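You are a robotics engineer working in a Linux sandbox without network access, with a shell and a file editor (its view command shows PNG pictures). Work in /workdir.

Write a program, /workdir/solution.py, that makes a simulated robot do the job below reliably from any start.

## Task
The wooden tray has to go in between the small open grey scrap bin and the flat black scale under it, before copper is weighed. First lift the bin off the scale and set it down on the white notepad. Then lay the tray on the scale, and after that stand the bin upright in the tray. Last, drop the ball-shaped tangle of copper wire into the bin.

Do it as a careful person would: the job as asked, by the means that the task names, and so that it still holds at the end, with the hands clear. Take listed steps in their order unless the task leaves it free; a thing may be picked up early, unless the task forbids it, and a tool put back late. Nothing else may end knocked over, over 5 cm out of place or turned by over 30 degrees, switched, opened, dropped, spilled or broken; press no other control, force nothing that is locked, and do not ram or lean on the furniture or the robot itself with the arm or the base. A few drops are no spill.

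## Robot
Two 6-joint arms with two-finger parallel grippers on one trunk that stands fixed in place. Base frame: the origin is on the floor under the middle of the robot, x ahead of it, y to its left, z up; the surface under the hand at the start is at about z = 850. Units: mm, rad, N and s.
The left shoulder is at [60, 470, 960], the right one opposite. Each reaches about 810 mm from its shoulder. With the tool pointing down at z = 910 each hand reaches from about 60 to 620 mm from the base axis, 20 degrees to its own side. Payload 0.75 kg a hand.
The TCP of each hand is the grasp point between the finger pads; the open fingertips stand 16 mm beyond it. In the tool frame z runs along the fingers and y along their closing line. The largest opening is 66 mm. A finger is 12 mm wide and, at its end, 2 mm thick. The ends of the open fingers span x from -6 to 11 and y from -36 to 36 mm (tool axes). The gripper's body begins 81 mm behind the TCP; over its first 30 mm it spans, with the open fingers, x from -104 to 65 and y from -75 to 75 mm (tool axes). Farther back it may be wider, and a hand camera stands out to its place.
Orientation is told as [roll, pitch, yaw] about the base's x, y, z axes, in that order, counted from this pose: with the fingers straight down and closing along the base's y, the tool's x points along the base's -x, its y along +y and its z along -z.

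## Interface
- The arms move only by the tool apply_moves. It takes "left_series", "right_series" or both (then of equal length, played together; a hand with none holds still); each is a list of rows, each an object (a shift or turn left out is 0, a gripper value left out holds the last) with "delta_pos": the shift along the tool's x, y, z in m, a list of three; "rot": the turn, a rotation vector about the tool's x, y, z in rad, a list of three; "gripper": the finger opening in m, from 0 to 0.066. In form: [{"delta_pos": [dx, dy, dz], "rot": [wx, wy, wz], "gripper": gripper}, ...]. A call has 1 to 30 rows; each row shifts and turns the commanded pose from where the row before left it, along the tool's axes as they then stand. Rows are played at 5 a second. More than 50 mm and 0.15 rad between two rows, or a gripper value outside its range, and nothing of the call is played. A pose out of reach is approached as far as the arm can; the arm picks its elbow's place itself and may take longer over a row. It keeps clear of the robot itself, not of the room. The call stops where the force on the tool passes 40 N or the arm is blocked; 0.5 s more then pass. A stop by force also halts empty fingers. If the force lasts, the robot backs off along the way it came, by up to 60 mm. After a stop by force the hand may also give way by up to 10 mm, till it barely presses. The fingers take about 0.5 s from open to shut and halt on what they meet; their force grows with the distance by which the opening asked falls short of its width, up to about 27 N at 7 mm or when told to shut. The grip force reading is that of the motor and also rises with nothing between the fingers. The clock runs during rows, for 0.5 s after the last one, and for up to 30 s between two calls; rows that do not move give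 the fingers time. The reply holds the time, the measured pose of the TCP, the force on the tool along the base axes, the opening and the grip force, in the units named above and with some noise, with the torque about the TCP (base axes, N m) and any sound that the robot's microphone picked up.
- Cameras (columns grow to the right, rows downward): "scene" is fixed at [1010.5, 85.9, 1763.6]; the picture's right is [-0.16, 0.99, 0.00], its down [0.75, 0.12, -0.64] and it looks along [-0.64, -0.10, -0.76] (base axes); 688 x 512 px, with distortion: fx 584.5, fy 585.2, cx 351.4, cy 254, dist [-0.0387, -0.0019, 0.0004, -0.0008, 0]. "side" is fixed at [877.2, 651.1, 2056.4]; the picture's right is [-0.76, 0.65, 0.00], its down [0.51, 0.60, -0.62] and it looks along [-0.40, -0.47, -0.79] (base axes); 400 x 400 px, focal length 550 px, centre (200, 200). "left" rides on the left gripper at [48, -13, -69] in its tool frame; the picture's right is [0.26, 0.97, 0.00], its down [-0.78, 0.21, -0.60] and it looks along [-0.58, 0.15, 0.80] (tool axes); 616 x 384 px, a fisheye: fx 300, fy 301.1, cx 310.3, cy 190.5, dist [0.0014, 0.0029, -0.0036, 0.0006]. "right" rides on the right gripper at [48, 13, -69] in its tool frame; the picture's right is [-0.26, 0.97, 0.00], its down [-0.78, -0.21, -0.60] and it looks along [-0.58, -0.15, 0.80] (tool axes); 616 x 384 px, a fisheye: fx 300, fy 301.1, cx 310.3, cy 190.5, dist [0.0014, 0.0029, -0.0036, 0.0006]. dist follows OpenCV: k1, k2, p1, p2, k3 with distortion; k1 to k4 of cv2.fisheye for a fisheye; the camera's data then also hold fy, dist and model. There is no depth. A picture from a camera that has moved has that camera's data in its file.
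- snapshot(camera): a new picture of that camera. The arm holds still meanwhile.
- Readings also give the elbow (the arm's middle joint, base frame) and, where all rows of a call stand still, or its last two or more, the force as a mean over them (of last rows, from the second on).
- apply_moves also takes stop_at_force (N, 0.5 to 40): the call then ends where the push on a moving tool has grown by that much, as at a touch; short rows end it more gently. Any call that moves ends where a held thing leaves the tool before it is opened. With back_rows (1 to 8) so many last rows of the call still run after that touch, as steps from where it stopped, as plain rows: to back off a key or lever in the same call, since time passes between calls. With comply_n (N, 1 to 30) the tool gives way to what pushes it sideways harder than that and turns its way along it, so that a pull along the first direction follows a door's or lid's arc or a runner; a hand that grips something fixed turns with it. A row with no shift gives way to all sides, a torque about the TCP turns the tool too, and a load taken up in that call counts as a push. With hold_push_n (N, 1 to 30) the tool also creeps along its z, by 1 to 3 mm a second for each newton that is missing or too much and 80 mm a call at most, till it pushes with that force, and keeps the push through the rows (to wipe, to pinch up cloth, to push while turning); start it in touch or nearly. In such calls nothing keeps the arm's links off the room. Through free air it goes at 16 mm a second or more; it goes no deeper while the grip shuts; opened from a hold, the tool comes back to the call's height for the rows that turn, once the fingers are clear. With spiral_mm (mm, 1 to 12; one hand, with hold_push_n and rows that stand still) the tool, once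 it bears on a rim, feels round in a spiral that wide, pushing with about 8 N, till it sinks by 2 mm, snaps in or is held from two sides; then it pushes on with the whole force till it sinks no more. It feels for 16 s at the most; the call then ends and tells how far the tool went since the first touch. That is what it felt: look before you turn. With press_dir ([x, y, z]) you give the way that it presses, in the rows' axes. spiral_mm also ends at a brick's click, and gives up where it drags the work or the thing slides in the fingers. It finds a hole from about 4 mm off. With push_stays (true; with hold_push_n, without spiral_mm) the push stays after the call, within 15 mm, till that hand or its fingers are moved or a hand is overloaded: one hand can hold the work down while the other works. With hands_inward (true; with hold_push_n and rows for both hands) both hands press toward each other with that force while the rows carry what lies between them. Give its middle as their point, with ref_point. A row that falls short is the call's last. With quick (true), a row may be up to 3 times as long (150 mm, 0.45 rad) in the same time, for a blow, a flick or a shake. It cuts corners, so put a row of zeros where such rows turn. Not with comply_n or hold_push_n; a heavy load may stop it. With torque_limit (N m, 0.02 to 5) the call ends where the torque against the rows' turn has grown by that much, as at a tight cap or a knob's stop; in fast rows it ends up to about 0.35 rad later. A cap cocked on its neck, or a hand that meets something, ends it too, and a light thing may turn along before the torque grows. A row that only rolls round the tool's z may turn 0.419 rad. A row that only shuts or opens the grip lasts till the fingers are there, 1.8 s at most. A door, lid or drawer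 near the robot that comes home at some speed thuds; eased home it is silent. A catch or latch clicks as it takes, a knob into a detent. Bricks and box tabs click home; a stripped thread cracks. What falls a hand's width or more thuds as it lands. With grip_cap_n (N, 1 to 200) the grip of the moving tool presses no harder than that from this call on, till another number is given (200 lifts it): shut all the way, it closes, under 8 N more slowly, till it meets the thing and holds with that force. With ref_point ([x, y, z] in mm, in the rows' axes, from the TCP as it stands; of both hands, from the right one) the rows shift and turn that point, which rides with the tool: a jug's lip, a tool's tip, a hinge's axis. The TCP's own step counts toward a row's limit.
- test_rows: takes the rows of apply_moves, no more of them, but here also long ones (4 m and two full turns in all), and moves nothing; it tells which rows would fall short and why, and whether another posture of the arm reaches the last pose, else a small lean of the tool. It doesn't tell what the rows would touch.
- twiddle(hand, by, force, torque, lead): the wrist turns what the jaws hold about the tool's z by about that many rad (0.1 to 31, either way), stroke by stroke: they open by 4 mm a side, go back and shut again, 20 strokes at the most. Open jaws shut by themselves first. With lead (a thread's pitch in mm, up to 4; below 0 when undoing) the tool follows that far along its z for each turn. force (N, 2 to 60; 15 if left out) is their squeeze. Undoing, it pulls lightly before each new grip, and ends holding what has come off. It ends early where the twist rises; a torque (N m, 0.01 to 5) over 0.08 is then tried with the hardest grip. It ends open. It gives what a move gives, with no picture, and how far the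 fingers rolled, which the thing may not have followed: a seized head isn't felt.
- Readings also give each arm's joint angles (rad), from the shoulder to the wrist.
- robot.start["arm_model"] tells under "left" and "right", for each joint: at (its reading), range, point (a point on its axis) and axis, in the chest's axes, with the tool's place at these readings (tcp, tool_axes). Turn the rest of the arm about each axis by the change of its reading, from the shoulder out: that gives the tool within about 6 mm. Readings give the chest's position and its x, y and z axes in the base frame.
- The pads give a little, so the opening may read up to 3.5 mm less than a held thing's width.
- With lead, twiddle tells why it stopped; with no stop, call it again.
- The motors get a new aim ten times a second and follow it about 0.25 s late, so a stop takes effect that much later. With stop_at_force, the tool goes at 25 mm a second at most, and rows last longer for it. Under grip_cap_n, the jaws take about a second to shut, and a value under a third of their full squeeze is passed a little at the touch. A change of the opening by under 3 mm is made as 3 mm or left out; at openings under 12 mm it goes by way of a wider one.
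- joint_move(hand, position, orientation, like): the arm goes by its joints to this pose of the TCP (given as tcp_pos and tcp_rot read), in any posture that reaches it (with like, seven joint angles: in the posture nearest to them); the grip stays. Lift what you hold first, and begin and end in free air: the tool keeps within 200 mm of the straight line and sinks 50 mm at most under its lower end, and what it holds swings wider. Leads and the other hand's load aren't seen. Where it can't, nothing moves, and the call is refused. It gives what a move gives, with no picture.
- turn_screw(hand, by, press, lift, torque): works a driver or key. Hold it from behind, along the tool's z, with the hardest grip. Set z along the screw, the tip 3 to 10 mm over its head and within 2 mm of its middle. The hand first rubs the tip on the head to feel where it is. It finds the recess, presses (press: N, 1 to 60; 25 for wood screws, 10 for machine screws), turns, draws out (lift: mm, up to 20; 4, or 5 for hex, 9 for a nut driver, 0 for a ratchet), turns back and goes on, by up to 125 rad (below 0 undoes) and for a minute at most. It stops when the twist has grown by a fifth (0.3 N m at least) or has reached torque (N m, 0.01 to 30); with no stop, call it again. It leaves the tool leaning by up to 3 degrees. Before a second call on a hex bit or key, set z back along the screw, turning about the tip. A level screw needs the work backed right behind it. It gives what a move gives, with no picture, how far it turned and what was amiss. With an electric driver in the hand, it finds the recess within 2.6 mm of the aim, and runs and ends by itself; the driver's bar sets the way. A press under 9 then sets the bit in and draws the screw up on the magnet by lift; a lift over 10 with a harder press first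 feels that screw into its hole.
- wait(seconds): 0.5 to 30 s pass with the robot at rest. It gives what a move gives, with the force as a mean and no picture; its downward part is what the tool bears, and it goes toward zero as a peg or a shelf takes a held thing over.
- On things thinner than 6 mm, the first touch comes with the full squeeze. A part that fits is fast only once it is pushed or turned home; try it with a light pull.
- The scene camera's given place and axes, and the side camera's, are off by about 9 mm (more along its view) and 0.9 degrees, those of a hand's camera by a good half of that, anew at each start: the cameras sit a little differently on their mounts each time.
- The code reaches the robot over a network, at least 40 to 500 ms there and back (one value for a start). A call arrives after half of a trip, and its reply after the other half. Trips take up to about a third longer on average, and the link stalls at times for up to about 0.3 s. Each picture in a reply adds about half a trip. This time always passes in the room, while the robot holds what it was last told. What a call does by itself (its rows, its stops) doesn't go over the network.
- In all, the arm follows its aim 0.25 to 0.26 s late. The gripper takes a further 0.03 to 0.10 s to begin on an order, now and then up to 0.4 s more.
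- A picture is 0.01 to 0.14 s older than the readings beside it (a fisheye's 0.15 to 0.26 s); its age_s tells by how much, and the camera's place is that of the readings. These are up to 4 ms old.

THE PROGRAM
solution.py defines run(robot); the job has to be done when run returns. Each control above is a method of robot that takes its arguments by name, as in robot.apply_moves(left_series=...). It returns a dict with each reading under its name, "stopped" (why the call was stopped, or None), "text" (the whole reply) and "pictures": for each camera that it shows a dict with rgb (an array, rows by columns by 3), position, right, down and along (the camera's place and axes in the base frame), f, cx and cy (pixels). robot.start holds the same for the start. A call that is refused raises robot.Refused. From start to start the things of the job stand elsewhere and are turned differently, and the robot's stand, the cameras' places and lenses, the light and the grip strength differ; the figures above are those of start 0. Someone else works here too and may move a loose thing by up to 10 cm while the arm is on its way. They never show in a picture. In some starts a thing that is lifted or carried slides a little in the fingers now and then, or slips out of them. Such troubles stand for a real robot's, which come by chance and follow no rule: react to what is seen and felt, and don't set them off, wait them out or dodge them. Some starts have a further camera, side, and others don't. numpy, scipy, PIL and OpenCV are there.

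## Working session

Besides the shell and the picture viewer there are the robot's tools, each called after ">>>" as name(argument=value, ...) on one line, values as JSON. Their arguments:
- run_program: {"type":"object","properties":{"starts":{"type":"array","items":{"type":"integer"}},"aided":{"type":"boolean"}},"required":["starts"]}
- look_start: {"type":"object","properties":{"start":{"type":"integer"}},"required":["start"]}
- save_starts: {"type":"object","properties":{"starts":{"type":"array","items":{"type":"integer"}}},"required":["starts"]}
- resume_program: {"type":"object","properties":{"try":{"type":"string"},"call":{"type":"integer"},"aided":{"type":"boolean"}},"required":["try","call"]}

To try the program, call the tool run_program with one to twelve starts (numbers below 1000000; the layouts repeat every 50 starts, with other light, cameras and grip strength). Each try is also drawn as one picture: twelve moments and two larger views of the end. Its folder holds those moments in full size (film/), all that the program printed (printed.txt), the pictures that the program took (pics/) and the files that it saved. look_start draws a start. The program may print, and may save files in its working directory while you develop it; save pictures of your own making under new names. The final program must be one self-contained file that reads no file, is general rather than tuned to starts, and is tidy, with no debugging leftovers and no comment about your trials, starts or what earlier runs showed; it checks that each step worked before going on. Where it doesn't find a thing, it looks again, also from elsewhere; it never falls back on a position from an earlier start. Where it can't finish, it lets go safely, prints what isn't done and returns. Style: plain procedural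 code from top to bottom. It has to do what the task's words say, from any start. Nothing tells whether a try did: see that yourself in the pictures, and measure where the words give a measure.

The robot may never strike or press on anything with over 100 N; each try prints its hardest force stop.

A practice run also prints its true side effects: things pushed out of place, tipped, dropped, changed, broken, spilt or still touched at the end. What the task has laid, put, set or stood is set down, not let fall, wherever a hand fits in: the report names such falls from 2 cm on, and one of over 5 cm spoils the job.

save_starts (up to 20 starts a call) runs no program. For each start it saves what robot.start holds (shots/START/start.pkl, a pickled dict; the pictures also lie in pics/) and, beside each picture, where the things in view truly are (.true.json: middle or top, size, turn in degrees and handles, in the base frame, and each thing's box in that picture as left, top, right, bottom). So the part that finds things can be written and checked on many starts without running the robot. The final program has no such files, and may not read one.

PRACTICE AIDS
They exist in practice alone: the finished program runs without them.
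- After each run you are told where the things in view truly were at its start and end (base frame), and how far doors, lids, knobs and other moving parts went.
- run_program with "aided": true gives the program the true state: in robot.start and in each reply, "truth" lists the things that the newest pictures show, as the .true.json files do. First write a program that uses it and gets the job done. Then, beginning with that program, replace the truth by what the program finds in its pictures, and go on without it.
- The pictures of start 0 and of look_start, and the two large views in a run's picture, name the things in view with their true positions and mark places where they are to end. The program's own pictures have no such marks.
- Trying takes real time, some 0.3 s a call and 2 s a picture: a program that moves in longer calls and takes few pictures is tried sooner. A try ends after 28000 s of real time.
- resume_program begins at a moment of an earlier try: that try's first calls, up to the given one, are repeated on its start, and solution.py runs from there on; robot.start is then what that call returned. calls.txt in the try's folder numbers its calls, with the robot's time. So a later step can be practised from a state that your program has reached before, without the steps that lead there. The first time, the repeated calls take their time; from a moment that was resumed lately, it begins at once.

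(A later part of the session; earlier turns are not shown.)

```bash
cd /workdir; sed -n 1,480p solution.py
```

```text
"""Put the tray between the scrap bin and the scale, then drop the copper wad into the bin.

The things are found by fitting their edges to the fixed cameras' pictures, and each hand is located among them
through its own camera. The right hand carries the bin, the left one the tray and the wad. After every step the
program looks again and picks the step that is due, so a thing that was moved or has slipped is fetched anew.
"""
from collections import Counter
from itertools import product

import cv2
import numpy as np
from numpy.linalg import inv, norm
from scipy.ndimage import gaussian_filter1d
from scipy.spatial.transform import Rotation

# Lengths are in mm and angles in rad. A pose is a 4 x 4 matrix in the base frame.
TABLE = 850.0
DEG = np.pi / 180
UP = np.array([0.0, 0.0, 1.0])
HANDS = ("left", "right")


# ---------------------------------------------------------------- geometry

def turn(vector):
    return Rotation.from_rotvec(vector).as_matrix()


def angles(matrix):
    return Rotation.from_matrix(matrix[:3, :3]).as_rotvec()


def pose(matrix, place):
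    result = np.eye(4)
    result[:3, :3], result[:3, 3] = matrix[:3, :3], place
    return result


def level(place, yaw):
    return pose(turn(yaw * UP), place)


def shifted(frame, by):
    return pose(frame, frame[:3, 3] + by)


def twisted(frame, twist, pivot):
    """The frame turned about the pivot by twist[3:] and shifted by twist[:3]."""
    spin = turn(twist[3:])
    return pose(spin @ frame[:3, :3], spin @ (frame[:3, 3] - pivot) + pivot + twist[:3])


def placed(frame, points):
    return np.asarray(points, float) @ frame[:3, :3].T + frame[:3, 3]


def yaw_of(frame):
    return np.arctan2(frame[1, 0], frame[0, 0])


def tilt_of(frame):
    return np.arccos(min(frame[2, 2], 1.0))


def wrap(angle, period=2 * np.pi):
    return (angle + period / 2) % period - period / 2


# ---------------------------------------------------------------- shapes
# Each thing's frame lies in the middle of its underside, with x along its length.

def corners(half_x, half_y, z):
    return np.array([[half_x, half_y, z], [-half_x, half_y, z], [-half_x, -half_y, z], [half_x, -half_y, z]], float)


def sides(ring, trim=4):
    return [(ring[i], ring[(i + 1) % 4], trim) for i in range(4)]


def walls(upper, lower):
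    return [(upper[i], upper[(i + 1) % 4], lower[(i + 1) % 4], lower[i]) for i in range(4)]


def patch(half_x, half_y, z):
    return [[x, y, z] for x in np.linspace(-half_x, half_x, 5) for y in np.linspace(-half_y, half_y, 4)]


def shape(edges, faces=(), spots=(), step=12):
    """Points along the edges with their directions, the faces as triangles, and spots of plain colour."""
    points, ways = [], []
    for start, end, trim in edges:
        length = norm(np.subtract(end, start))
        way = np.subtract(end, start) / length
        count = max(1, round((length - 2 * trim) / step))
        for along in trim + (np.arange(count) + 0.5) * (length - 2 * trim) / count:
            points.append(start + along * way)
            ways.append(way)
    quads = np.array(faces, float).reshape(-1, 4, 3)
    return {"points": np.array(points), "ways": np.array(ways), "spots": np.array(spots, float),
            "faces": np.concatenate([quads[:, [0, 1, 2]], quads[:, [0, 2, 3]]])}


def bin_shape():
    """An open box whose labelled end wall is cut down to a lip."""
    rim, foot = corners(117.1, 72, 125), corners(113.8, 71.2, 1.6)
    lip = np.array([[114, -62.9, 70], [114, 62.9, 70]])
    posts = np.array([[117.1, -62.9, 125], [117.1, 62.9, 125]])
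    label = np.array([[118.2, -52.8, 36.4], [118.2, 52.8, 36.4], [118.2, 52.8, 61], [118.2, -52.8, 61]])
    edges = sides(rim, 8)[:3] + sides(foot, 8) + sides(label, 2) + [(rim[i], foot[i], 6) for i in range(4)]
    edges += [(lip[0], lip[1], 4), (lip[0], posts[0], 4), (lip[1], posts[1], 4)]
    faces = walls(rim, foot)[:3] + [foot, (foot[3], foot[0], lip[1], lip[0]),
                                    (foot[3], lip[0], posts[0], rim[3]), (foot[0], lip[1], posts[1], rim[0])]
    return shape(edges, faces, patch(90, 62, 5) + patch(90, 62, 110))


def tray_shape():
    rim, foot = corners(130, 100, 30), corners(130, 100, 0)
    inner, floor = corners(119.8, 89.8, 30), corners(119.8, 89.8, 8.4)
    return shape(sides(rim) + sides(foot) + sides(inner) + sides(floor),
                 walls(rim, foot) + walls(rim, inner) + walls(inner, floor) + [floor], patch(120, 90, 20))


def pad_shape():
    top, binding = corners(105.4, 74.7, 6.8), ([83.9, -74.7, 6.8], [83.9, 74.7, 6.8], 4)
    return shape(sides(top) + [binding], [top], np.add(patch(85, 66, 6.8), [-11, 0, 0]))


def scale_shape():
    top = corners(109.3, 84, 12)
    return shape(sides(top, 20), [top], patch(100, 78, 12))


def finger_shape():
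    edges = []
    for side in (1, -1):
        outer, tip, front, back, root = np.array([[15.9, 49.3, -20], [8.5, 33.9, 15.9], [8.5, 32.8, 15.9],
                                                  [-1.3, 32.7, 15.9], [-23, 38.7, -45]]) * [1, side, 1]
        edges += [(outer, tip, 2), (front, back, 2), (back, root, 4)]
    return shape(edges, step=3)


SHAPES = {"bin": bin_shape(), "tray": tray_shape(), "pad": pad_shape(), "scale": scale_shape(),
          "wad": shape([], [], patch(32, 18, 36)), "fingers": finger_shape()}
# Half length, half width and height.
SIZES = {"bin": (119, 75, 125), "tray": (130, 100, 30), "pad": (106, 75, 8), "scale": (110, 85, 18), "wad": (49, 31, 72)}
WAD = np.array([49.6, 30.3, 36.7])  # half sizes of the rounded lump
WAD_ROUNDNESS = 1.56  # 2 would be an ellipsoid, 1 a box
# The lump's pose in the wad's level frame: upright, on its side and on its end.
LIES = [level(36.2 * UP, 0), pose(turn([np.pi / 2, 0, 0]), 30.3 * UP), pose(turn([0, np.pi / 2, 0]), 48.5 * UP)]
# Mean and spread of brightness, red over green and green over blue (logarithms, less the table's).
COLOURS = {"bin": ((-0.18, -0.06, -0.09), (0.25, 0.03, 0.035)), "tray": ((-0.25, 0.16, 0.2), (0.35, 0.045, 0.06)),
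           "pad": ((0.52, -0.06, -0.08), (0.16, 0.07, 0.08)), "scale": ((-1.0, -0.04, -0.08), (0.35, 0.05, 0.06)),
           "wad": ((-0.6, 0.57, 0.39), (0.5, 0.2, 0.17))}


def box(name, margin=0):
    half_x, half_y, height = np.add(SIZES[name], margin)
    return np.vstack([corners(half_x, half_y, 0), corners(half_x, half_y, height)])


def wad_extreme(normals):
    """The points of the wad's skin (about its middle) that have these outward normals."""
    scaled = normals * WAD
    return WAD * np.sign(scaled) * (np.abs(scaled) / norm(scaled, WAD_ROUNDNESS, axis=-1, keepdims=True)) ** (WAD_ROUNDNESS - 1)


def wad_outline(eye, lie):
    """Points and directions of the wad's outline as seen from the eye, in the wad's frame."""
    eye = placed(inv(lie), eye)
    toward = eye / norm(eye)
    first = np.cross(toward, [0.36, 0.48, 0.8])
    first /= norm(first)
    around = np.linspace(0, 2 * np.pi, 48, endpoint=False)[:, None]
    outward = np.cos(around) * first + np.sin(around) * np.cross(toward, first)
    normals = outward
    for _ in range(4):
        sine = np.minimum((wad_extreme(normals) * normals).sum(1, keepdims=True) / norm(eye), 0.95)
        normals = outward * np.sqrt(1 - sine ** 2) + toward * sine
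    return placed(lie, wad_extreme(normals)), np.cross(toward, outward) @ lie[:3, :3].T


# ---------------------------------------------------------------- pictures

def project(view, camera, points):
    """Pixels of points in a picture taken from the given camera pose."""
    x, y, z = np.moveaxis((points - camera[:3, 3]) @ camera[:3, :3], -1, 0)
    k = view.get("dist", np.zeros(5))
    if view.get("model") == "fisheye":
        radius = np.hypot(x, y) + 1e-9
        angle = np.arctan2(radius, z)
        gain = angle * np.polyval([k[3], k[2], k[1], k[0], 1], angle ** 2) / radius
        u, v = x * gain, y * gain
    else:
        x, y = x / z, y / z
        square = x * x + y * y
        gain = 1 + square * (k[0] + square * (k[1] + square * k[4])) + 2 * k[2] * y + 2 * k[3] * x
        u, v = x * gain + k[3] * square, y * gain + k[2] * square
    return np.stack([view["f"] * u + view["cx"], view.get("fy", view["f"]) * v + view["cy"]], -1)


def sample(image, pixels):
    flat = pixels.reshape(len(pixels), -1, 2).astype(np.float32)
    values = cv2.remap(image, flat, None, cv2.INTER_LINEAR, borderMode=cv2.BORDER_REPLICATE)
    return values.reshape(pixels.shape[:-1] + image.shape[2:])


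def inside(view, pixels, margin=4):
    return ((pixels > margin) & (pixels < np.array(view["rgb"].shape[1::-1]) - 1 - margin)).all(-1)


def make_view(name, picture, balls):
    """A picture with its camera's told pose, the balls that stand for the robot in it and its edge layers."""
    axes = Rotation.from_matrix(np.column_stack([picture["right"], picture["down"], picture["along"]]))
    log = np.log(picture["rgb"].astype(np.float32) + 20)
    redness = log[..., 0] - log[..., 1]
    copper = cv2.morphologyEx(np.clip(redness, 0.15, 0.45), cv2.MORPH_CLOSE, np.ones((5, 5)))
    return dict(picture, name=name, told=pose(axes.as_matrix(), picture["position"]), balls=balls,
                log=log, copper=np.dstack([copper] * 3))


def hidden(eye, points, faces, balls):
    """Which points have a triangle or a ball (x, y, z, radius) between them and the eye."""
    rays = points - eye
    length = norm(rays, axis=1, keepdims=True)
    rays = rays / length
    one, two, back = faces[:, 1] - faces[:, 0], faces[:, 2] - faces[:, 0], eye - faces[:, 0]
    normals = np.cross(one, two)
    slant = -rays @ normals.T + 1e-9
    depth = (back * normals).sum(1) / slant
    u, v = -rays @ np.cross(back, two).T / slant, -rays @ np.cross(one, back).T / slant
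    behind_face = (u >= 0) & (v >= 0) & (u + v <= 1) & (depth > 0) & (depth < length - 2)
    depth = rays @ (balls[:, :3] - eye).T
    behind_ball = (norm(balls[:, :3] - eye, axis=1) ** 2 - depth ** 2 < balls[:, 3] ** 2) & (depth > 0) & (depth < length)
    return behind_face.any(1) | behind_ball.any(1)


def outline(view, poses, name):
    """The points of a thing's edges that the view shows, and the edges' directions there."""
    camera, frame = poses[view["name"]], poses[name]
    points, ways = SHAPES[name]["points"], SHAPES[name]["ways"]
    balls = view["balls"]
    if name == "wad":
        points, ways = wad_outline(placed(inv(frame), camera[:3, 3]), poses["lie"])
    elif "wad" in poses:
        balls = np.vstack([balls, np.append((poses["wad"] @ poses["lie"])[:3, 3], 42)])
    points, ways = placed(frame, points), ways @ frame[:3, :3].T
    faces = np.concatenate([placed(poses[other], SHAPES[other]["faces"]) for other in poses if other in SHAPES])
    shown = inside(view, project(view, camera, points)) & ((points - camera[:3, 3]) @ camera[:3, 2] > 5)
    shown &= ~hidden(camera[:3, 3], points, faces, balls)
    return points[shown], ways[shown]


def measure(view, camera, layer, points, ways, reach):
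    """Look across each edge for steps in the picture.

    Returns how a shift of each point moves it across its edge, and the offsets and strengths of the
    best steps. The unit is a pixel, or more where a pixel is finer than the shapes are known.
    """
    pixels = project(view, camera, points)
    slopes = np.stack([project(view, camera, points + axis) - pixels for axis in np.eye(3)], 1)
    along = np.einsum("ni,nij->nj", ways, slopes)
    size = norm(along, axis=1, keepdims=True)
    along = along / size
    across = along[:, ::-1] * [-1, 1]
    slopes = np.einsum("nij,nj->ni", slopes, across)
    unit = np.hypot(1, 0.5 * norm(slopes, axis=1, keepdims=True))
    offsets = np.arange(-reach - 1, reach + 1.1, 0.5)
    comb = (pixels[:, None, None] + offsets[:, None, None] * (across * unit)[:, None, None]
            + np.linspace(-1, 1, 5)[:, None] * (along * np.clip(5 * size, 1, 5))[:, None, None])
    rise = norm(gaussian_filter1d(sample(view[layer], comb).mean(2), 1.0, axis=1, order=1), axis=2)
    before, here, after = rise[:, :-2], rise[:, 1:-1], rise[:, 2:]
    places = offsets[1:-1] + 0.25 * (before - after) / np.minimum(before - 2 * here + after, -1e-6)
    strength = np.where((here > before) & (here >= after), here ** 2 / (here ** 2 + 0.025 ** 2), 0)
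    best = np.argsort(-here * (strength > 0), axis=1)[:, :3 + reach // 4]
    return slopes / unit, np.take_along_axis(places, best, 1), np.take_along_axis(strength, best, 1)


def fit(views, poses, names, free, reach=12, tries=60):
    """Adjust poses till the named things' edges lie on steps in the pictures.

    free gives a pivot and the six spreads (shift, turn) for each thing or camera that may move.
    Returns the new poses and, for each named thing, how well each of its visible points matches (0 to 1).
    """
    poses, first = dict(poses), dict(poses)
    spread = np.concatenate([np.maximum(spreads, 1e-6) for _, spreads in free.values()])
    state, chance = np.zeros(len(spread)), np.random.default_rng(0)
    searches = [(reach, tries, np.geomspace(reach / 3, end, 8)) for end in (2, 1)]
    for reach, tries, widths in searches + [(6, 1, (2, 1.5, 1)), (4, 1, (1, 1, 0.8))]:
        rows, places, strengths, owners = [], [], [], []
        for view in views:
            for name in names:
                points, ways = outline(view, poses, name)
                if len(points) < 4:
                    continue
                slopes, place, strength = measure(view, poses[view["name"]], "copper" if name == "wad" else "log",
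                                                  points, ways, reach)
                rows.append(np.hstack([np.hstack([slopes, np.cross(points - pivot, slopes)])
                                       * ((key == name) - (key == view["name"])) for key, (pivot, _) in free.items()]))
                places.append(place)
                strengths.append(strength)
                owners += [name] * len(points)
        if not rows:
            return first, dict.fromkeys(names, np.zeros(0))
        rows, strengths = np.vstack(rows) * spread, np.vstack(strengths)
        places = np.vstack(places) + (rows @ state)[:, None]
        products = (rows[:, :, None] * rows[:, None, :]).reshape(len(rows), -1)
        guesses = state + chance.normal(size=(tries, len(state))) * np.linspace(0, 1.3, tries)[:, None]
        for width in widths:
            pull = strengths * np.exp(-0.5 * ((places - (guesses @ rows.T)[..., None]) / width) ** 2)
            match, target = pull.max(2), places[np.arange(len(rows)), pull.argmax(2)]
            normal = (match @ products).reshape(tries, len(state), -1) + np.eye(len(state)) * width ** 2
            guesses = np.linalg.solve(normal, ((match * target) @ rows)[..., None])[..., 0]
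        best = np.argmax(match.sum(1) - 1.5 * (guesses ** 2).sum(1))
        state = guesses[best]
        for (key, (pivot, _)), twist in zip(free.items(), (state * spread).reshape(-1, 6)):
            poses[key] = twisted(first[key], twist, pivot)
    owners = np.array(owners)
    return poses, {name: match[best][owners == name] for name in names}


def spreads(xy, z, tilt, yaw):
    return np.array([xy, xy, z, tilt * DEG, tilt * DEG, yaw * DEG])


def tones(view, camera):
    """Brightness, red over green and green over blue of each pixel, with the table as the grey card."""
    values = np.log(cv2.GaussianBlur(view["rgb"].astype(np.float32), (0, 0), 1) + 20)
    values = values @ np.float32([[1 / 3, 1, 0], [1 / 3, -1, 1], [1 / 3, 0, -1]])
    pixels = project(view, camera, np.mgrid[330:720:10, -550:500:10, TABLE:TABLE + 1].reshape(3, -1).T)
    return values - np.median(sample(values, pixels[inside(view, pixels)]), axis=0)


def likeness(view, camera, name):
    """How much each pixel has the thing's colour, from 0 to 1."""
    mean, spread = np.float32(COLOURS[name])
    return np.exp(-0.5 * (((tones(view, camera) - mean) / spread) ** 2).sum(2))


def clutter_map(view, poses):
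    """How many pixels each pixel lies from anything coloured, but for the things of the job and the floor behind the scale."""
    camera = poses[view["name"]]
    coloured = np.uint8(norm(tones(view, camera)[..., 1:], axis=2) > 0.13)
    floor = corners(350, 800, TABLE) + [poses["scale"][0, 3] - 450, 100, 0]
    cv2.fillConvexPoly(coloured, np.int32(project(view, camera, floor)), 0)
    for name in {"tray", "pad", "wad"} & set(poses):
        frame = poses[name] @ poses["lie"] @ inv(LIES[0]) if name == "wad" else poses[name]
        rim = cv2.convexHull(np.int32(project(view, camera, placed(frame, box(name, 6)))))
        cv2.fillConvexPoly(coloured, rim, 0)
    coloured = cv2.morphologyEx(coloured, cv2.MORPH_OPEN, np.ones((5, 5)))
    return cv2.distanceTransform(1 - coloured, cv2.DIST_L2, 3) - cv2.distanceTransform(coloured, cv2.DIST_L2, 3)


def candidates(view, poses, name, height, near, radius):
    """The likeliest upright poses of a thing at this height, by its colour and the run of its edges."""
    camera = poses[view["name"]]
    colour = likeness(view, camera, name)
    smooth = cv2.GaussianBlur(view["copper" if name == "wad" else "log"], (0, 0), 1.2)
    dy, dx = np.gradient(smooth, axis=(0, 1))
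    runs = np.dstack([(dx * dx - dy * dy).sum(2), 2 * (dx * dy).sum(2)]) / ((dx * dx + dy * dy).sum(2) + 0.002)[..., None]
    runs = 2 * cv2.GaussianBlur(runs, (0, 0), 2)
    grid = np.mgrid[-radius:radius:8, -radius:radius:8, height:height + 1].reshape(3, -1).T + [near[0], near[1], 0]
    grid = grid[(grid[:, 0] > 220) & (grid[:, 0] < 850)]
    spots = project(view, camera, grid[:, None] + SHAPES[name]["spots"] * [0.5, 0.5, 1])
    share = (sample(colour, spots) * inside(view, spots)).mean(1)
    grid = grid[np.argsort(-share)[:min(1200, 1 + (share > 0.12).sum())]]
    bare, found = dict(view, balls=np.zeros((0, 4))), []
    for yaw in np.arange(0, 360 if name in ("bin", "pad") else 180, 7.5) * DEG:
        frame = level(grid[0], yaw)
        points, ways = (part[::2] for part in outline(bare, {view["name"]: camera, "lie": poses["lie"], name: frame}, name))
        if not len(points):
            continue
        dx, dy = (project(view, camera, points + ways) - project(view, camera, points)).T
        wanted = np.stack([dy * dy - dx * dx, -2 * dx * dy], 1) / (dx * dx + dy * dy)[:, None]
        moves = (grid - grid[0])[:, None]
        score = (sample(runs, project(view, camera, points + moves)) * wanted).sum(2).mean(1)
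        score += sample(colour, project(view, camera, placed(frame, SHAPES[name]["spots"]) + moves)).mean(1)
        found.append((score.max(), level(grid[score.argmax()], yaw)))
    return [frame for _, frame in sorted(found, key=lambda entry: -entry[0])[:4]]


def evidence(match):
    """How much more the edges match than they would by chance."""
    return (match - 0.42).sum()


def clear_match(match):
    return evidence(match) > 0.1 * len(match) + 3


def find(views, poses, name, height, slack=0):
    """Search for a thing that stands at this height, give or take slack: near its last place first, then all over the table.

    Returns its pose, or None, and the evidence for it.
    """
    best, most, options, areas = None, 5, [], [((480, 0), 640)]
    if name in poses:
        options = [poses[name], level([*poses[name][:2, 3], height], yaw_of(poses[name]))]
        areas.insert(0, (poses[name][:2, 3], 200))
    for area in areas:
        enough = False
        for frame in options + [frame for view in views for frame in candidates(view, poses, name, height, *area)]:
            free = {name: (frame[:3, 3], spreads(8, slack, slack / 3, 4))}
            fitted, match = fit(views, dict(poses, **{name: frame}), [name], free, 12 + slack // 2, 20 + 10 * slack)
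            if evidence(match[name]) > most:
                best, most, enough = fitted[name], evidence(match[name]) + 1, match[name].mean() > 0.65
        if enough:
            break
    return best, most


class Trouble(Exception):
    """A step did not work; the text says what was noticed."""


# ---------------------------------------------------------------- arms
# The job is a dict: the robot and its last reply, and for each hand
# how the hand lies off its readings (error) and how its camera sits (mount); then the poses of the
# things and fixed cameras, and the hand's pose in the frame of each thing that is held (grips).

DOWN = np.diag([-1.0, 1.0, -1.0])
WRIST = np.array([0.0, 0.0, -200.0])  # in the tool's frame
SOFTNESS = np.array([0.0073, 0.0042])  # of shoulder and elbow, rad per N m
SINKING = np.array([-1.8, -1.7])  # their friction on the way down, N m
JOINT_OFFSETS = np.array([0.7, 0.5, 0, 0.5, 2.3, 1.5, 2.3]) * DEG  # by how much their readings are usually off
HAND_FOR = {"bin": "right", "tray": "left", "wad": "left"}
WEIGHTS = {"bin": 2.2, "tray": 2.4, "wad": 1.0}  # N, as the joints feel them


def reading(job, hand):
    return pose(Rotation.from_euler("xyz", job["reply"][hand + "_tcp_rot"]).as_matrix() @ DOWN, job["reply"][hand + "_tcp_pos"])


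def corrected(job, hand, told):
    error = job["error"][hand]
    return pose(error[:3, :3] @ told[:3, :3], told[:3, 3] + error[:3, 3])


def as_told(job, hand, true):
    error = job["error"][hand]
    return pose(error[:3, :3].T @ true[:3, :3], true[:3, 3] - error[:3, 3])


def hand_pose(job, hand):
    return corrected(job, hand, reading(job, hand))


def error_sources(job, hand):
    """How a usual offset of each joint, and of the table as it is seen, shifts and turns the hand in its present posture."""
    start, tcp = job["robot"].start, reading(job, hand)[:3, 3]
    arm, link, columns = start["arm_model"][hand], pose(np.transpose(start["chest axes"]), start["chest position"]), []
    for at, point, axis, angle in zip(arm["at"], np.array(arm["point"]), np.array(arm["axis"]), job["reply"][hand + "_joint angles"]):
        way = link[:3, :3] @ axis
        columns.append(np.append(np.cross(way, tcp - placed(link, point)), way))
        link = link @ twisted(np.eye(4), np.append([0, 0, 0], (angle - at) * axis), point)
    return np.hstack([np.transpose(columns) * JOINT_OFFSETS, np.diag(spreads(6, 2, 0, 0.5))])


def predict_error(job, hand):
    """Carry the error that was seen last over to the present posture, by the offsets that explain all sightings best."""
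    if job["sightings"][hand]:
        sources, errors = (np.array(part) for part in zip(*job["sightings"][hand]))
        noise = spreads(2, 2, 0.7, 0.7)
        rows = np.vstack(sources / noise[:, None])
        offsets = np.linalg.solve(rows.T @ rows + np.eye(rows.shape[1]), rows.T @ (errors / noise).ravel())
        error = errors[-1] + (error_sources(job, hand) - sources[-1]) @ offsets
        job["error"][hand] = pose(turn(error[3:]), error[:3])


def tool(place, yaw=0.0, lean=0.0):
    """Fingers down, facing the way of yaw and leaning so that the tips reach that way."""
    return pose(turn(yaw * UP) @ turn([0, -lean, 0]) @ DOWN, place)


def heading(frame):
    """The way that a tool faces."""
    return np.arctan2(-frame[0, 1], frame[1, 1])


def apart(one, other):
    """Distance and angle between two poses."""
```

```bash
cd /workdir; sed -n 480,900p solution.py
```

```text
    """Distance and angle between two poses."""
    return norm(one[:3, 3] - other[:3, 3]), norm(angles(one[:3, :3].T @ other[:3, :3]))


def nearer_end(frame, other):
    """The frame, or the frame turned end for end, whichever points more as the other does."""
    return frame if frame[:3, 0] @ other[:3, 0] > 0 else frame @ level([0, 0, 0], np.pi)


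def between(start, end, share):
    spin = turn(share * angles(end[:3, :3] @ start[:3, :3].T))
    return pose(spin @ start[:3, :3], start[:3, 3] + share * (end[:3, 3] - start[:3, 3]))


def strain(job, hand, goal):
    """How much a pose asks of the arm's length or of its wrist: 0 in easy reach, about 100 at the limit."""
    goal = as_told(job, hand, goal)
    wrist = goal[:3, 3] - 200 * goal[:3, 2] - job["shoulder"][hand]
    length, out = norm(wrist), norm(wrist[:2])
    rise = np.arctan2(wrist[2], out) - np.arccos(np.clip((length ** 2 - 3636) / (600 * length), -1, 1))
    forearm = np.append(wrist[:2] / out * np.cos(rise), np.sin(rise))
    bend = np.arccos(forearm @ goal[:3, 2])
    twist = abs(wrap(heading(goal) - np.arctan2(wrist[1], wrist[0])))
    stoop = rise - np.arctan2(goal[2, 2], goal[:2, 2] @ wrist[:2] / out)
    return max(0, 0.5 * (length - 530), 3 * (length - 572), 500 * (bend - 2.0), 150 * (twist - 2.1), 100 * (0.2 - stoop))


def send(job, hand, rows):
    job["reply"] = job["robot"].apply_moves(**{hand + "_series": rows})
    predict_error(job, hand)
    if job["reply"]["stopped"]:
        raise Trouble("the %s arm %s" % (hand, job["reply"]["stopped"]))


def play(job, hand, way):
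    """Shift the command as from the first of these poses through the others."""
    rows = [inv(before) @ after for before, after in zip(way, way[1:])]
    send(job, hand, [{"delta_pos": (row[:3, 3] / 1000).tolist(), "rot": angles(row).tolist()} for row in rows])


def joints(job, hand):
    """The common axis of shoulder and elbow, their places, their levers on the hand (m) and the torques that they feel (N m)."""
    now, pivots = reading(job, hand), np.array([job["shoulder"][hand], job["reply"][hand + "_elbow"]])
    arms = placed(now, WRIST) - pivots
    axis = np.cross(UP, arms[0]) / norm(arms[0, :2])
    return axis, pivots, norm((now[:3, 3] - pivots)[:, :2], axis=1) / 1000, np.cross(axis, arms) @ job["reply"][hand + "_force"] / 1000


def pressure(job, hand):
    """With how many N a sinking hand presses on what is under it."""
    _, _, levers, torques = joints(job, hand)
    return (SINKING[0] - torques[0]) / levers[0]


def step(job, hand, goal, speed=20):
    """One straight move toward the goal. It begins by taking up the play that friction leaves in shoulder and elbow."""
    now, goal = reading(job, hand), as_told(job, hand, goal)
    distance, angle = apart(now, goal)
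    count = int(min(29, 1 + max(distance, 250 * angle) // speed))
    way = [between(now, goal, i / count) for i in range(count + 1)]
    axis, pivots, levers, torques = joints(job, hand)
    turns = np.linalg.lstsq(np.cross(axis, placed(now, WRIST) - pivots).T, placed(goal - now, WRIST), rcond=None)[0]
    load = sum(WEIGHTS[name] for name in job["grips"] if HAND_FOR[name] == hand)
    limits = load * levers + np.where(turns > 0, SINKING, [1.3 + 3.8 * levers[0], 2.1])
    spare = SOFTNESS * (np.sign(turns) * (torques - limits) - 0.4)
    for pivot, extra in zip(pivots[::-1], (np.sign(turns) * np.clip(spare, 0, np.minimum(12 * np.abs(turns), [0.045, 0.02])))[::-1]):
        way = [twisted(frame, np.append([0, 0, 0], extra * axis), pivot) for frame in way]
    try:
        play(job, hand, [now] + way)
    except Trouble:
        # In a nearly straight arm the joints' friction alone can read as the force limit; the caller checks the progress.
        if "force" not in job["reply"]["stopped"] or norm(placed(reading(job, hand), WRIST) - pivots[0]) < 570:
            raise


def move(job, hand, goal, within=5.0, stride=60, speed=15):
    """Go straight to the goal in strides, then make up for the lag till the hand is within so many mm."""
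    start = hand_pose(job, hand)
    distance, angle = apart(start, goal)
    count = int(1 + max(distance, 180 * angle) // stride)
    for i in range(1, count):
        step(job, hand, between(start, goal, i / count), speed)
    spare = 40 + distance / count
    for _ in range(8):
        distance, angle = apart(hand_pose(job, hand), goal)
        if max(distance, 130 * angle) < within or spare < 0:
            break
        step(job, hand, goal, speed)
        spare -= distance
    if apart(hand_pose(job, hand), goal)[0] > within + 25:
        raise Trouble("the %s hand does not get to its place" % hand)


def travel(job, hand, goal, height=TABLE + 125):
    """Go to the goal through free air, at this height or higher."""
    now = hand_pose(job, hand)
    if apart(now, goal)[0] > 40:
        for way in (now, goal):
            move(job, hand, pose(way, [*way[:2, 3], max(height, way[2, 3])]), 15, 120, 30)
    move(job, hand, goal, 8)


def parking(hand):
    """Where a hand's camera overlooks its half of the table and the hand hides nothing."""
    return tool([290, 310 if hand == "left" else -310, TABLE + 280], 0, 8 * DEG)


def lower(job, hand, goal, least=-14, most=3.5):
    """Sink toward the goal till something bears most N, or to least mm over it. Returns the height over it."""
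    height, lag = (hand_pose(job, hand) - goal)[2, 3], 0
    while height > least + 2 and lag < 30:
        drop = np.clip(height - 4, 4, 12)
        step(job, hand, shifted(goal, (height - drop) * UP), 4)
        before, height = height, (hand_pose(job, hand) - goal)[2, 3]
        lag = lag + drop - (before - height) if before - height < drop / 2 else 0
        if pressure(job, hand) > (most if lag else most + 6):
            break
    relief = 1000 * SOFTNESS[0] * pressure(job, hand) * joints(job, hand)[2][0] ** 2
    if relief > 2:
        play(job, hand, [reading(job, hand), shifted(reading(job, hand), min(relief, 20) * UP)])
    return height


def fingers(job, hand, opening):
    """Open or shut the fingers. Returns the opening that they reach."""
    send(job, hand, [{"gripper": min(opening, 66) / 1000}, {}, {}, {}])
    return job["reply"][hand + "_grip_width"]


# ---------------------------------------------------------------- looking

HEIGHTS = {"bin": TABLE + 18, "tray": TABLE, "pad": TABLE, "wad": TABLE}
NEAR = spreads(6, 4, 1.3, 1.3)  # how far a calibrated hand may lie from where it is expected


def along_sight(camera, frame, height):
    """The level pose at this height that the camera sees in the same direction as the frame."""
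    ray = (frame - camera)[:3, 3]
    return level(camera[:3, 3] + ray * (height - camera[2, 3]) / ray[2], yaw_of(frame))


def finger_balls(job, hand):
    half = job["reply"][hand + "_grip_width"] / 2
    balls = np.array([[x, side * (half + y), z, radius] for side in (1, -1) for x, y, z, radius in
                      ((3, 3, 11, 8), (2, 6, 0, 11), (0, 11, -13, 15), (0, 16, -28, 19), (0, 22, -45, 24))])
    return np.column_stack([placed(hand_pose(job, hand), balls[:, :3]), balls[:, 3]])


def arm_balls(job, hand):
    body = placed(hand_pose(job, hand), [[0, 0, -200], [0, 0, -150], [0, 45, -95], [0, -45, -95], [-65, 0, -105], [25, 0, -100]])
    elbow = job["reply"][hand + "_elbow"]
    middles = np.vstack([body, np.linspace(body[0], elbow, 7), np.linspace(elbow, job["shoulder"][hand], 7)])
    return np.vstack([finger_balls(job, hand), np.column_stack([middles, np.full(len(middles), 46)])])


def snap(job, *cameras):
    job["reply"] = job["robot"].wait(seconds=0.5)
    return [make_view(name, job["robot"].snapshot(camera=name)["pictures"][name],
                      finger_balls(job, name) if name in HANDS else np.vstack([arm_balls(job, hand) for hand in HANDS]))
            for name in cameras]


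def calibrate_fixed(job):
    """Find the things, and from their known sizes and the level table how the fixed cameras really sit."""
    views = snap(job, *job["fixed"])
    poses = dict({view["name"]: view["told"] for view in views}, lie=LIES[0])
    names = list(HEIGHTS)
    for attempt in range(5):
        eye = poses["scene"][:3, 3]
        for name, height in HEIGHTS.items():
            frame, _ = find(views[:1], poses, name, height, 3 if attempt else 10)
            if frame is not None:
                poses[name] = along_sight(poses["scene"], frame, height)
        seen = [name for name in names if name in poses]
        free = {name: (poses[name][:3, 3], spreads(25, 0, 0, 2)) for name in seen}
        poses, match = fit(views[:1], poses, seen, dict(free, scene=(eye, spreads(8, 10, 0.7, 0.7))), 12, 60)
        if attempt and all(evidence(part) > 0.25 * len(part) for part in match.values()):
            break
    if len(seen) < 2:
        raise Trouble("the things of the job are not in sight")
    if len(views) > 1:
        poses, _ = fit(views[1:], poses, seen, {"side": (poses["side"][:3, 3], spreads(15, 10, 1, 1))}, 28, 200)
        free.update({name: (poses[name][:3, 3], spreads(7, 7, 0.6, 0.6)) for name in job["fixed"]})
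        poses, _ = fit(views, poses, seen, free, 6, 1)
    job["poses"] = poses


def calibrate_mount(job, view):
    """Find how a hand's camera sits from the dark outline of the open fingers. Returns whether they were found."""
    hand = view["name"]
    silhouette = dict(view, balls=np.zeros((0, 4)), log=np.maximum(view["log"], np.median(view["log"]) - 0.9))
    told = job["told mount"][hand]
    poses = {hand: np.eye(4), "fingers": inv(told)}
    for reach in (60, 40):
        poses, match = fit([silhouette], poses, ["fingers"], {hand: (poses[hand][:3, 3], spreads(5, 11, 0.35, 0.35))}, reach, 500)
        job["mount"][hand] = told @ poses[hand]
        if evidence(match["fingers"]) > 0.45 * len(SHAPES["fingers"]["points"]):
            return True
    return False


def fit_hand(job, view, poses, widths=(1,)):
    """The hand's pose by its readings, its true pose by the things in its picture, and the evidence for that.

    The search goes in rounds, each so many times as wide as usual.
    """
    hand, mount = view["name"], job["mount"][view["name"]]
    told = view["told"] @ inv(job["told mount"][hand])
    true, names = corrected(job, hand, told), [name for name in poses if name in SHAPES]
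    for width in widths:
        free = {hand: (true[:3, 3], width * NEAR)}
        fitted, match = fit([view], dict(poses, **{hand: true @ mount}), names, free, int(36 + 8 * width), int(200 * width))
        true = fitted[hand] @ inv(mount)
    return told, true, sum(max(0, evidence(part)) for part in match.values())


def locate_hand(job, view):
    """Note how the hand lies off its readings. Returns whether its picture showed enough for that.

    Once the hand has been sighted, the wider of two searches counts only if it matches clearly better.
    """
    hand = view["name"]
    searches, margin, least = (([1], [2.5, 1]), 6, 3) if job["sightings"][hand] else (([2.5, 1], [4, 2, 1]), 0, 12)
    usual, wider = (fit_hand(job, view, job["poses"], widths) for widths in searches)
    told, true, score = wider if wider[2] > usual[2] + margin else usual
    if score < least:
        return False
    error = np.append((true - told)[:3, 3], angles(true[:3, :3] @ told[:3, :3].T))
    job["sightings"][hand].append((error_sources(job, hand), error))
    predict_error(job, hand)
    return True


def calibrate_hand(job, hand):
    fingers(job, hand, 66)
    for shift in ([0, 0, 0], [40, 0, -30], [-40, 0, -60]):
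        move(job, hand, shifted(hand_pose(job, hand), shift))
        view, = snap(job, hand)
        if calibrate_mount(job, view) and locate_hand(job, view):
            return
    raise Trouble("the %s hand's camera does not show its fingers and the things" % hand)


def support(job, name, frame):
    """The height of the top that lies under the middle of a thing."""
    poses = job["poses"]
    if "scale" not in poses:
        return HEIGHTS[name]
    for other, top in (("tray", 8), ("scale", 18), ("pad", 8)):
        if name in HAND_FOR and other != name and other not in job["grips"]:
            if (np.abs(placed(inv(poses[other]), frame[:3, 3])[:2]) < SIZES[other][:2]).all():
                return poses[other][2, 3] + top
    return TABLE


def update(job, views, name):
    """Search for a thing in these views and note its pose: flat on what is under it, unless the pictures speak against that.

    Returns whether it was seen.
    """
    poses = job["poses"]
    before = poses.get(name)
    frame, score = find(views, poses, name, support(job, name, before), 15 if name in ("bin", "tray") else 0)
    if frame is None:
        return False
    flat = along_sight(poses[views[0]["name"]], frame, support(job, name, frame))
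    fitted, match = fit(views, dict(poses, **{name: flat}), [name], {name: (flat[:3, 3], spreads(6, 0, 0, 3))}, 10, 20)
    if evidence(match[name]) > 0.8 * score - 2 or tilt_of(frame) < 3 * DEG and abs((frame - flat)[2, 3]) < 12:
        frame = fitted[name]
    poses[name] = frame if before is None else nearer_end(frame, before)
    return True


def see_lie(job, views, close=None):
    """Tell whether the wad lies upright, on its side or on its end, with the help of a close view from the hand if there is one."""
    scores = []
    for lie in LIES:
        poses = dict(job["poses"], lie=lie)
        poses["wad"], score = find(views, poses, "wad", support(job, "wad", poses["wad"]))
        if close is not None:
            score += 0 if poses["wad"] is None else 2 * fit_hand(job, close, poses)[2]
        scores.append(score + (lie is job["poses"]["lie"]))
    job["poses"]["lie"] = LIES[np.argmax(scores)]


# ---------------------------------------------------------------- planning

HELD_OPENINGS = {"bin": (0.8, 9), "tray": (6, 19), "wad": (45, 67)}
SKEW = 25 * DEG  # by so much the wad may lie askew for the fingers to go round it
OVER_BIN = 225  # the hand's height over the bin's underside at which even a wad that hangs low clears the rim
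# Outer points of the left hand with its fingers open: the rail, the fingers, the camera and the wrist.
BODY = np.array([[x, side * y, z] for side in (1, -1) for x, y, z in
                 ((24, 75, -81), (-24, 75, -81), (24, 75, -111), (24, 35, -81), (22, 68, -63), (20, 62, -45), (-20, 62, -45),
                  (18, 57, -35), (17, 53, -25), (15, 48, -15), (13, 43, -5), (11, 39, 5), (35, 30, -150), (35, 30, -200))]
                + [[64, y, z] for y in (12, -13, -38) for z in (-57, -75)])


def camera_height(lean):
    """How far the hand camera's housing stays above the TCP of a leaning hand."""
    return 57 * np.cos(lean) - 64 * np.sin(lean)


def gap(name, frame, other, other_frame):
    """The free distance in the plan between two things; below 0 where they overlap."""
    points = wad_outline(1e4 * UP, LIES[0])[0] if other == "wad" else SHAPES[other]["points"]
    beyond = np.abs(placed(inv(frame) @ other_frame, points)[:, :2]) - SIZES[name][:2]
    return (norm(np.maximum(beyond, 0), axis=1) + np.minimum(beyond.max(1), 0)).min()


def room(job, points):
    """By about how many mm the scene camera shows each point to be clear of the other things on the table."""
    view, distances = job["clutter"]
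    camera = job["poses"]["scene"]
    return sample(distances, project(view, camera, points)) * norm(points - camera[:3, 3], axis=1) / view["f"]


def rim_grip(job, name, goals):
    """The easiest grip on a long wall that reaches the thing and one of its goals, in the thing's frame, and that goal."""
    hand, frame, options = HAND_FOR[name], job["poses"][name], []
    for lean in np.arange(0, 34, 3) * DEG:
        across, up = (72, 125 - min(24, camera_height(lean) - 4)) if name == "bin" else (95, 25)
        for goal, side, yaw, along in product(goals, (1, -1), (0, np.pi), (0, 25, 50)):
            grip = tool([-along * np.cos(yaw), side * across, up], yaw, lean)
            worst = max(strain(job, hand, shifted(way @ grip, 30 * UP)) for way in (frame, goal))
            worst += 0.2 * strain(job, hand, between(frame, goal, 0.5) @ grip)
            options.append((worst + 25 * lean + (0.25 if name == "bin" else 0.8) * along + 8 * apart(frame, goal)[1]
                            + 0.02 * norm((frame @ grip)[:2, 3]), grip, goal))
    return min(options, key=lambda option: option[0])[1:]


def bearing(job, place):
    """The direction from the left shoulder to a place."""
    way = place - job["shoulder"]["left"]
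    return np.arctan2(way[1], way[0])


def awkwardness(job, poses, frame):
    """How hard a low pose is for the left hand, by its reach and by how near it comes to what stands about."""
    points = placed(frame, BODY)
    clear = room(job, points[points[:, 2] < TABLE + 130]).min()
    cost = strain(job, "left", shifted(frame, 15 * UP)) + max(0, 18 - clear) + 3 * max(0, 8 - clear)
    for name in ("bin", "tray"):
        clear = (np.abs(placed(inv(poses[name]), points)) - SIZES[name]).max(1).min()
        cost += max(0, 18 - clear) + 2 * max(0, 8 - clear)
    return cost


def wad_top(job):
    return job["poses"]["wad"][:3, 3] + 2 * job["poses"]["lie"][:3, 3]


def wad_skew(job, grip):
    return wrap(heading(grip) - yaw_of(job["poses"]["wad"]), np.pi)


def wad_grip(job, skew=SKEW):
    """The handiest grip on the wad with the tray on the scale, at most so skew to the wad. Returns its cost and its pose."""
    poses, options = dict(job["poses"]), []
    if not tray_on_scale(job):
        poses["tray"] = tray_goal(job)
    middle = wad_top(job) - 34 * UP
    for aside, lean, short in product(range(-90, 91, 5), (0, 10, 20, 25, 30, 35, 40, 45, 50, 55), (7, 14)):
        grip = tool(middle, bearing(job, middle) + aside * DEG, lean * DEG) @ level([0, 0, -short], 0)
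        askew = abs(wad_skew(job, grip))
        if askew <= skew:
            options.append((awkwardness(job, poses, grip) + 0.15 * lean + 0.4 * short + 20 * min(askew, SKEW) ** 2, grip))
    return min(options, key=lambda option: option[0])


def twist_pose(job, angle):
    """Where the fingertips best come to rest on the wad to twist it by this angle. Returns the cost and the pose."""
    poses, options = job["poses"], []
    top = wad_top(job) - 2 * UP
    for aside, lean in product(range(-60, 61, 5), range(20, 61, 5)):
        start = level(top, bearing(job, top) + aside * DEG) @ tool([-7 * np.sin(lean * DEG), 0, 0], 0, lean * DEG)
        across = np.sign(angle) * wad_skew(job, start) % np.pi
        options.append((max(awkwardness(job, poses, frame) for frame in (start, twisted(start, [0, 0, 0, 0, 0, angle], top)))
                        + 0.15 * lean + 100 * max(0, 38 * DEG - across, across - 110 * DEG), start))
    return min(options, key=lambda option: option[0])


def twist_angle(job):
    """By how much to twist the wad next so that it is handier to grip; 0 if that is not worth it."""
    cost, grip = wad_grip(job, np.pi)
    angle = np.sign(wad_skew(job, grip)) * 32 * DEG
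    return angle if wad_grip(job)[0] > cost + 0.4 * twist_pose(job, angle)[0] + 3 else 0


def waiting_pose(job):
    """Where the left hand waits with the wad: low over the tray's former place, near the scale, with the wad about level."""
    poses, grip, options = dict(job["poses"], bin=shifted(job["poses"]["tray"], 8 * UP)), job["grips"]["wad"], []
    for x, y, lean in product(range(-80, 81, 20), range(-50, 51, 25), range(0, 36, 5)):
        place = placed(job["free place"], [x, y, 0])
        goal = tool(place, bearing(job, place), lean * DEG)
        wad = goal @ inv(grip)
        lump = wad @ poses["lie"]
        goal[2, 3] += TABLE + 22 - lump[2, 3] + norm(WAD * lump[2, :3], WAD_ROUNDNESS)
        way = np.linspace([*poses["wad"][:2, 3], TABLE + 100], [*lump[:2, 3], TABLE + 100], 8)
        options.append((awkwardness(job, poses, goal) + 40 * tilt_of(wad) + 2 * max(0, 55 - gap("tray", poses["tray"], "wad", wad))
                        + 0.3 * np.maximum(0, 75 - room(job, way)).sum()
                        + 0.15 * norm((goal - poses["tray"])[:2, 3]) - 0.1 * place[0], goal))
    return min(options, key=lambda option: option[0])[1]


def drop_path(job):
    """The left hand's poses high over the bin, at its mouth, and where it gets the wad lowest into it."""
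    frame, leans, options = job["poses"]["bin"], np.arange(0, 56, 5) * DEG, []
    for along, lean in product((-45, -20, 0, 20, 45), leans):
        place = placed(frame, [along, 0, 125 - min(25, camera_height(lean) - 8)])
        goal = tool(place, bearing(job, place), lean)
        mouth = pose(goal, placed(frame, [along, 0, 170]))
        options.append((strain(job, "left", mouth) + place[2] + 0.1 * abs(along), mouth, goal))
    _, mouth, goal = min(options, key=lambda option: option[0])
    overs = [tool([*goal[:2, 3], frame[2, 3] + OVER_BIN], heading(goal), lean) for lean in leans]
    return min(overs, key=lambda over: strain(job, "left", over) + 40 * apart(over, goal)[1]), mouth, goal


def tray_goal(job):
    """Across the scale, clear of its keys on the near side, and as central as the wad, the way to it and the bin allow."""
    poses, options = job["poses"], []
    way_in = level(poses["wad"][:3, 3], bearing(job, poses["wad"][:3, 3])) @ level([-55, 0, 0], 0)
```

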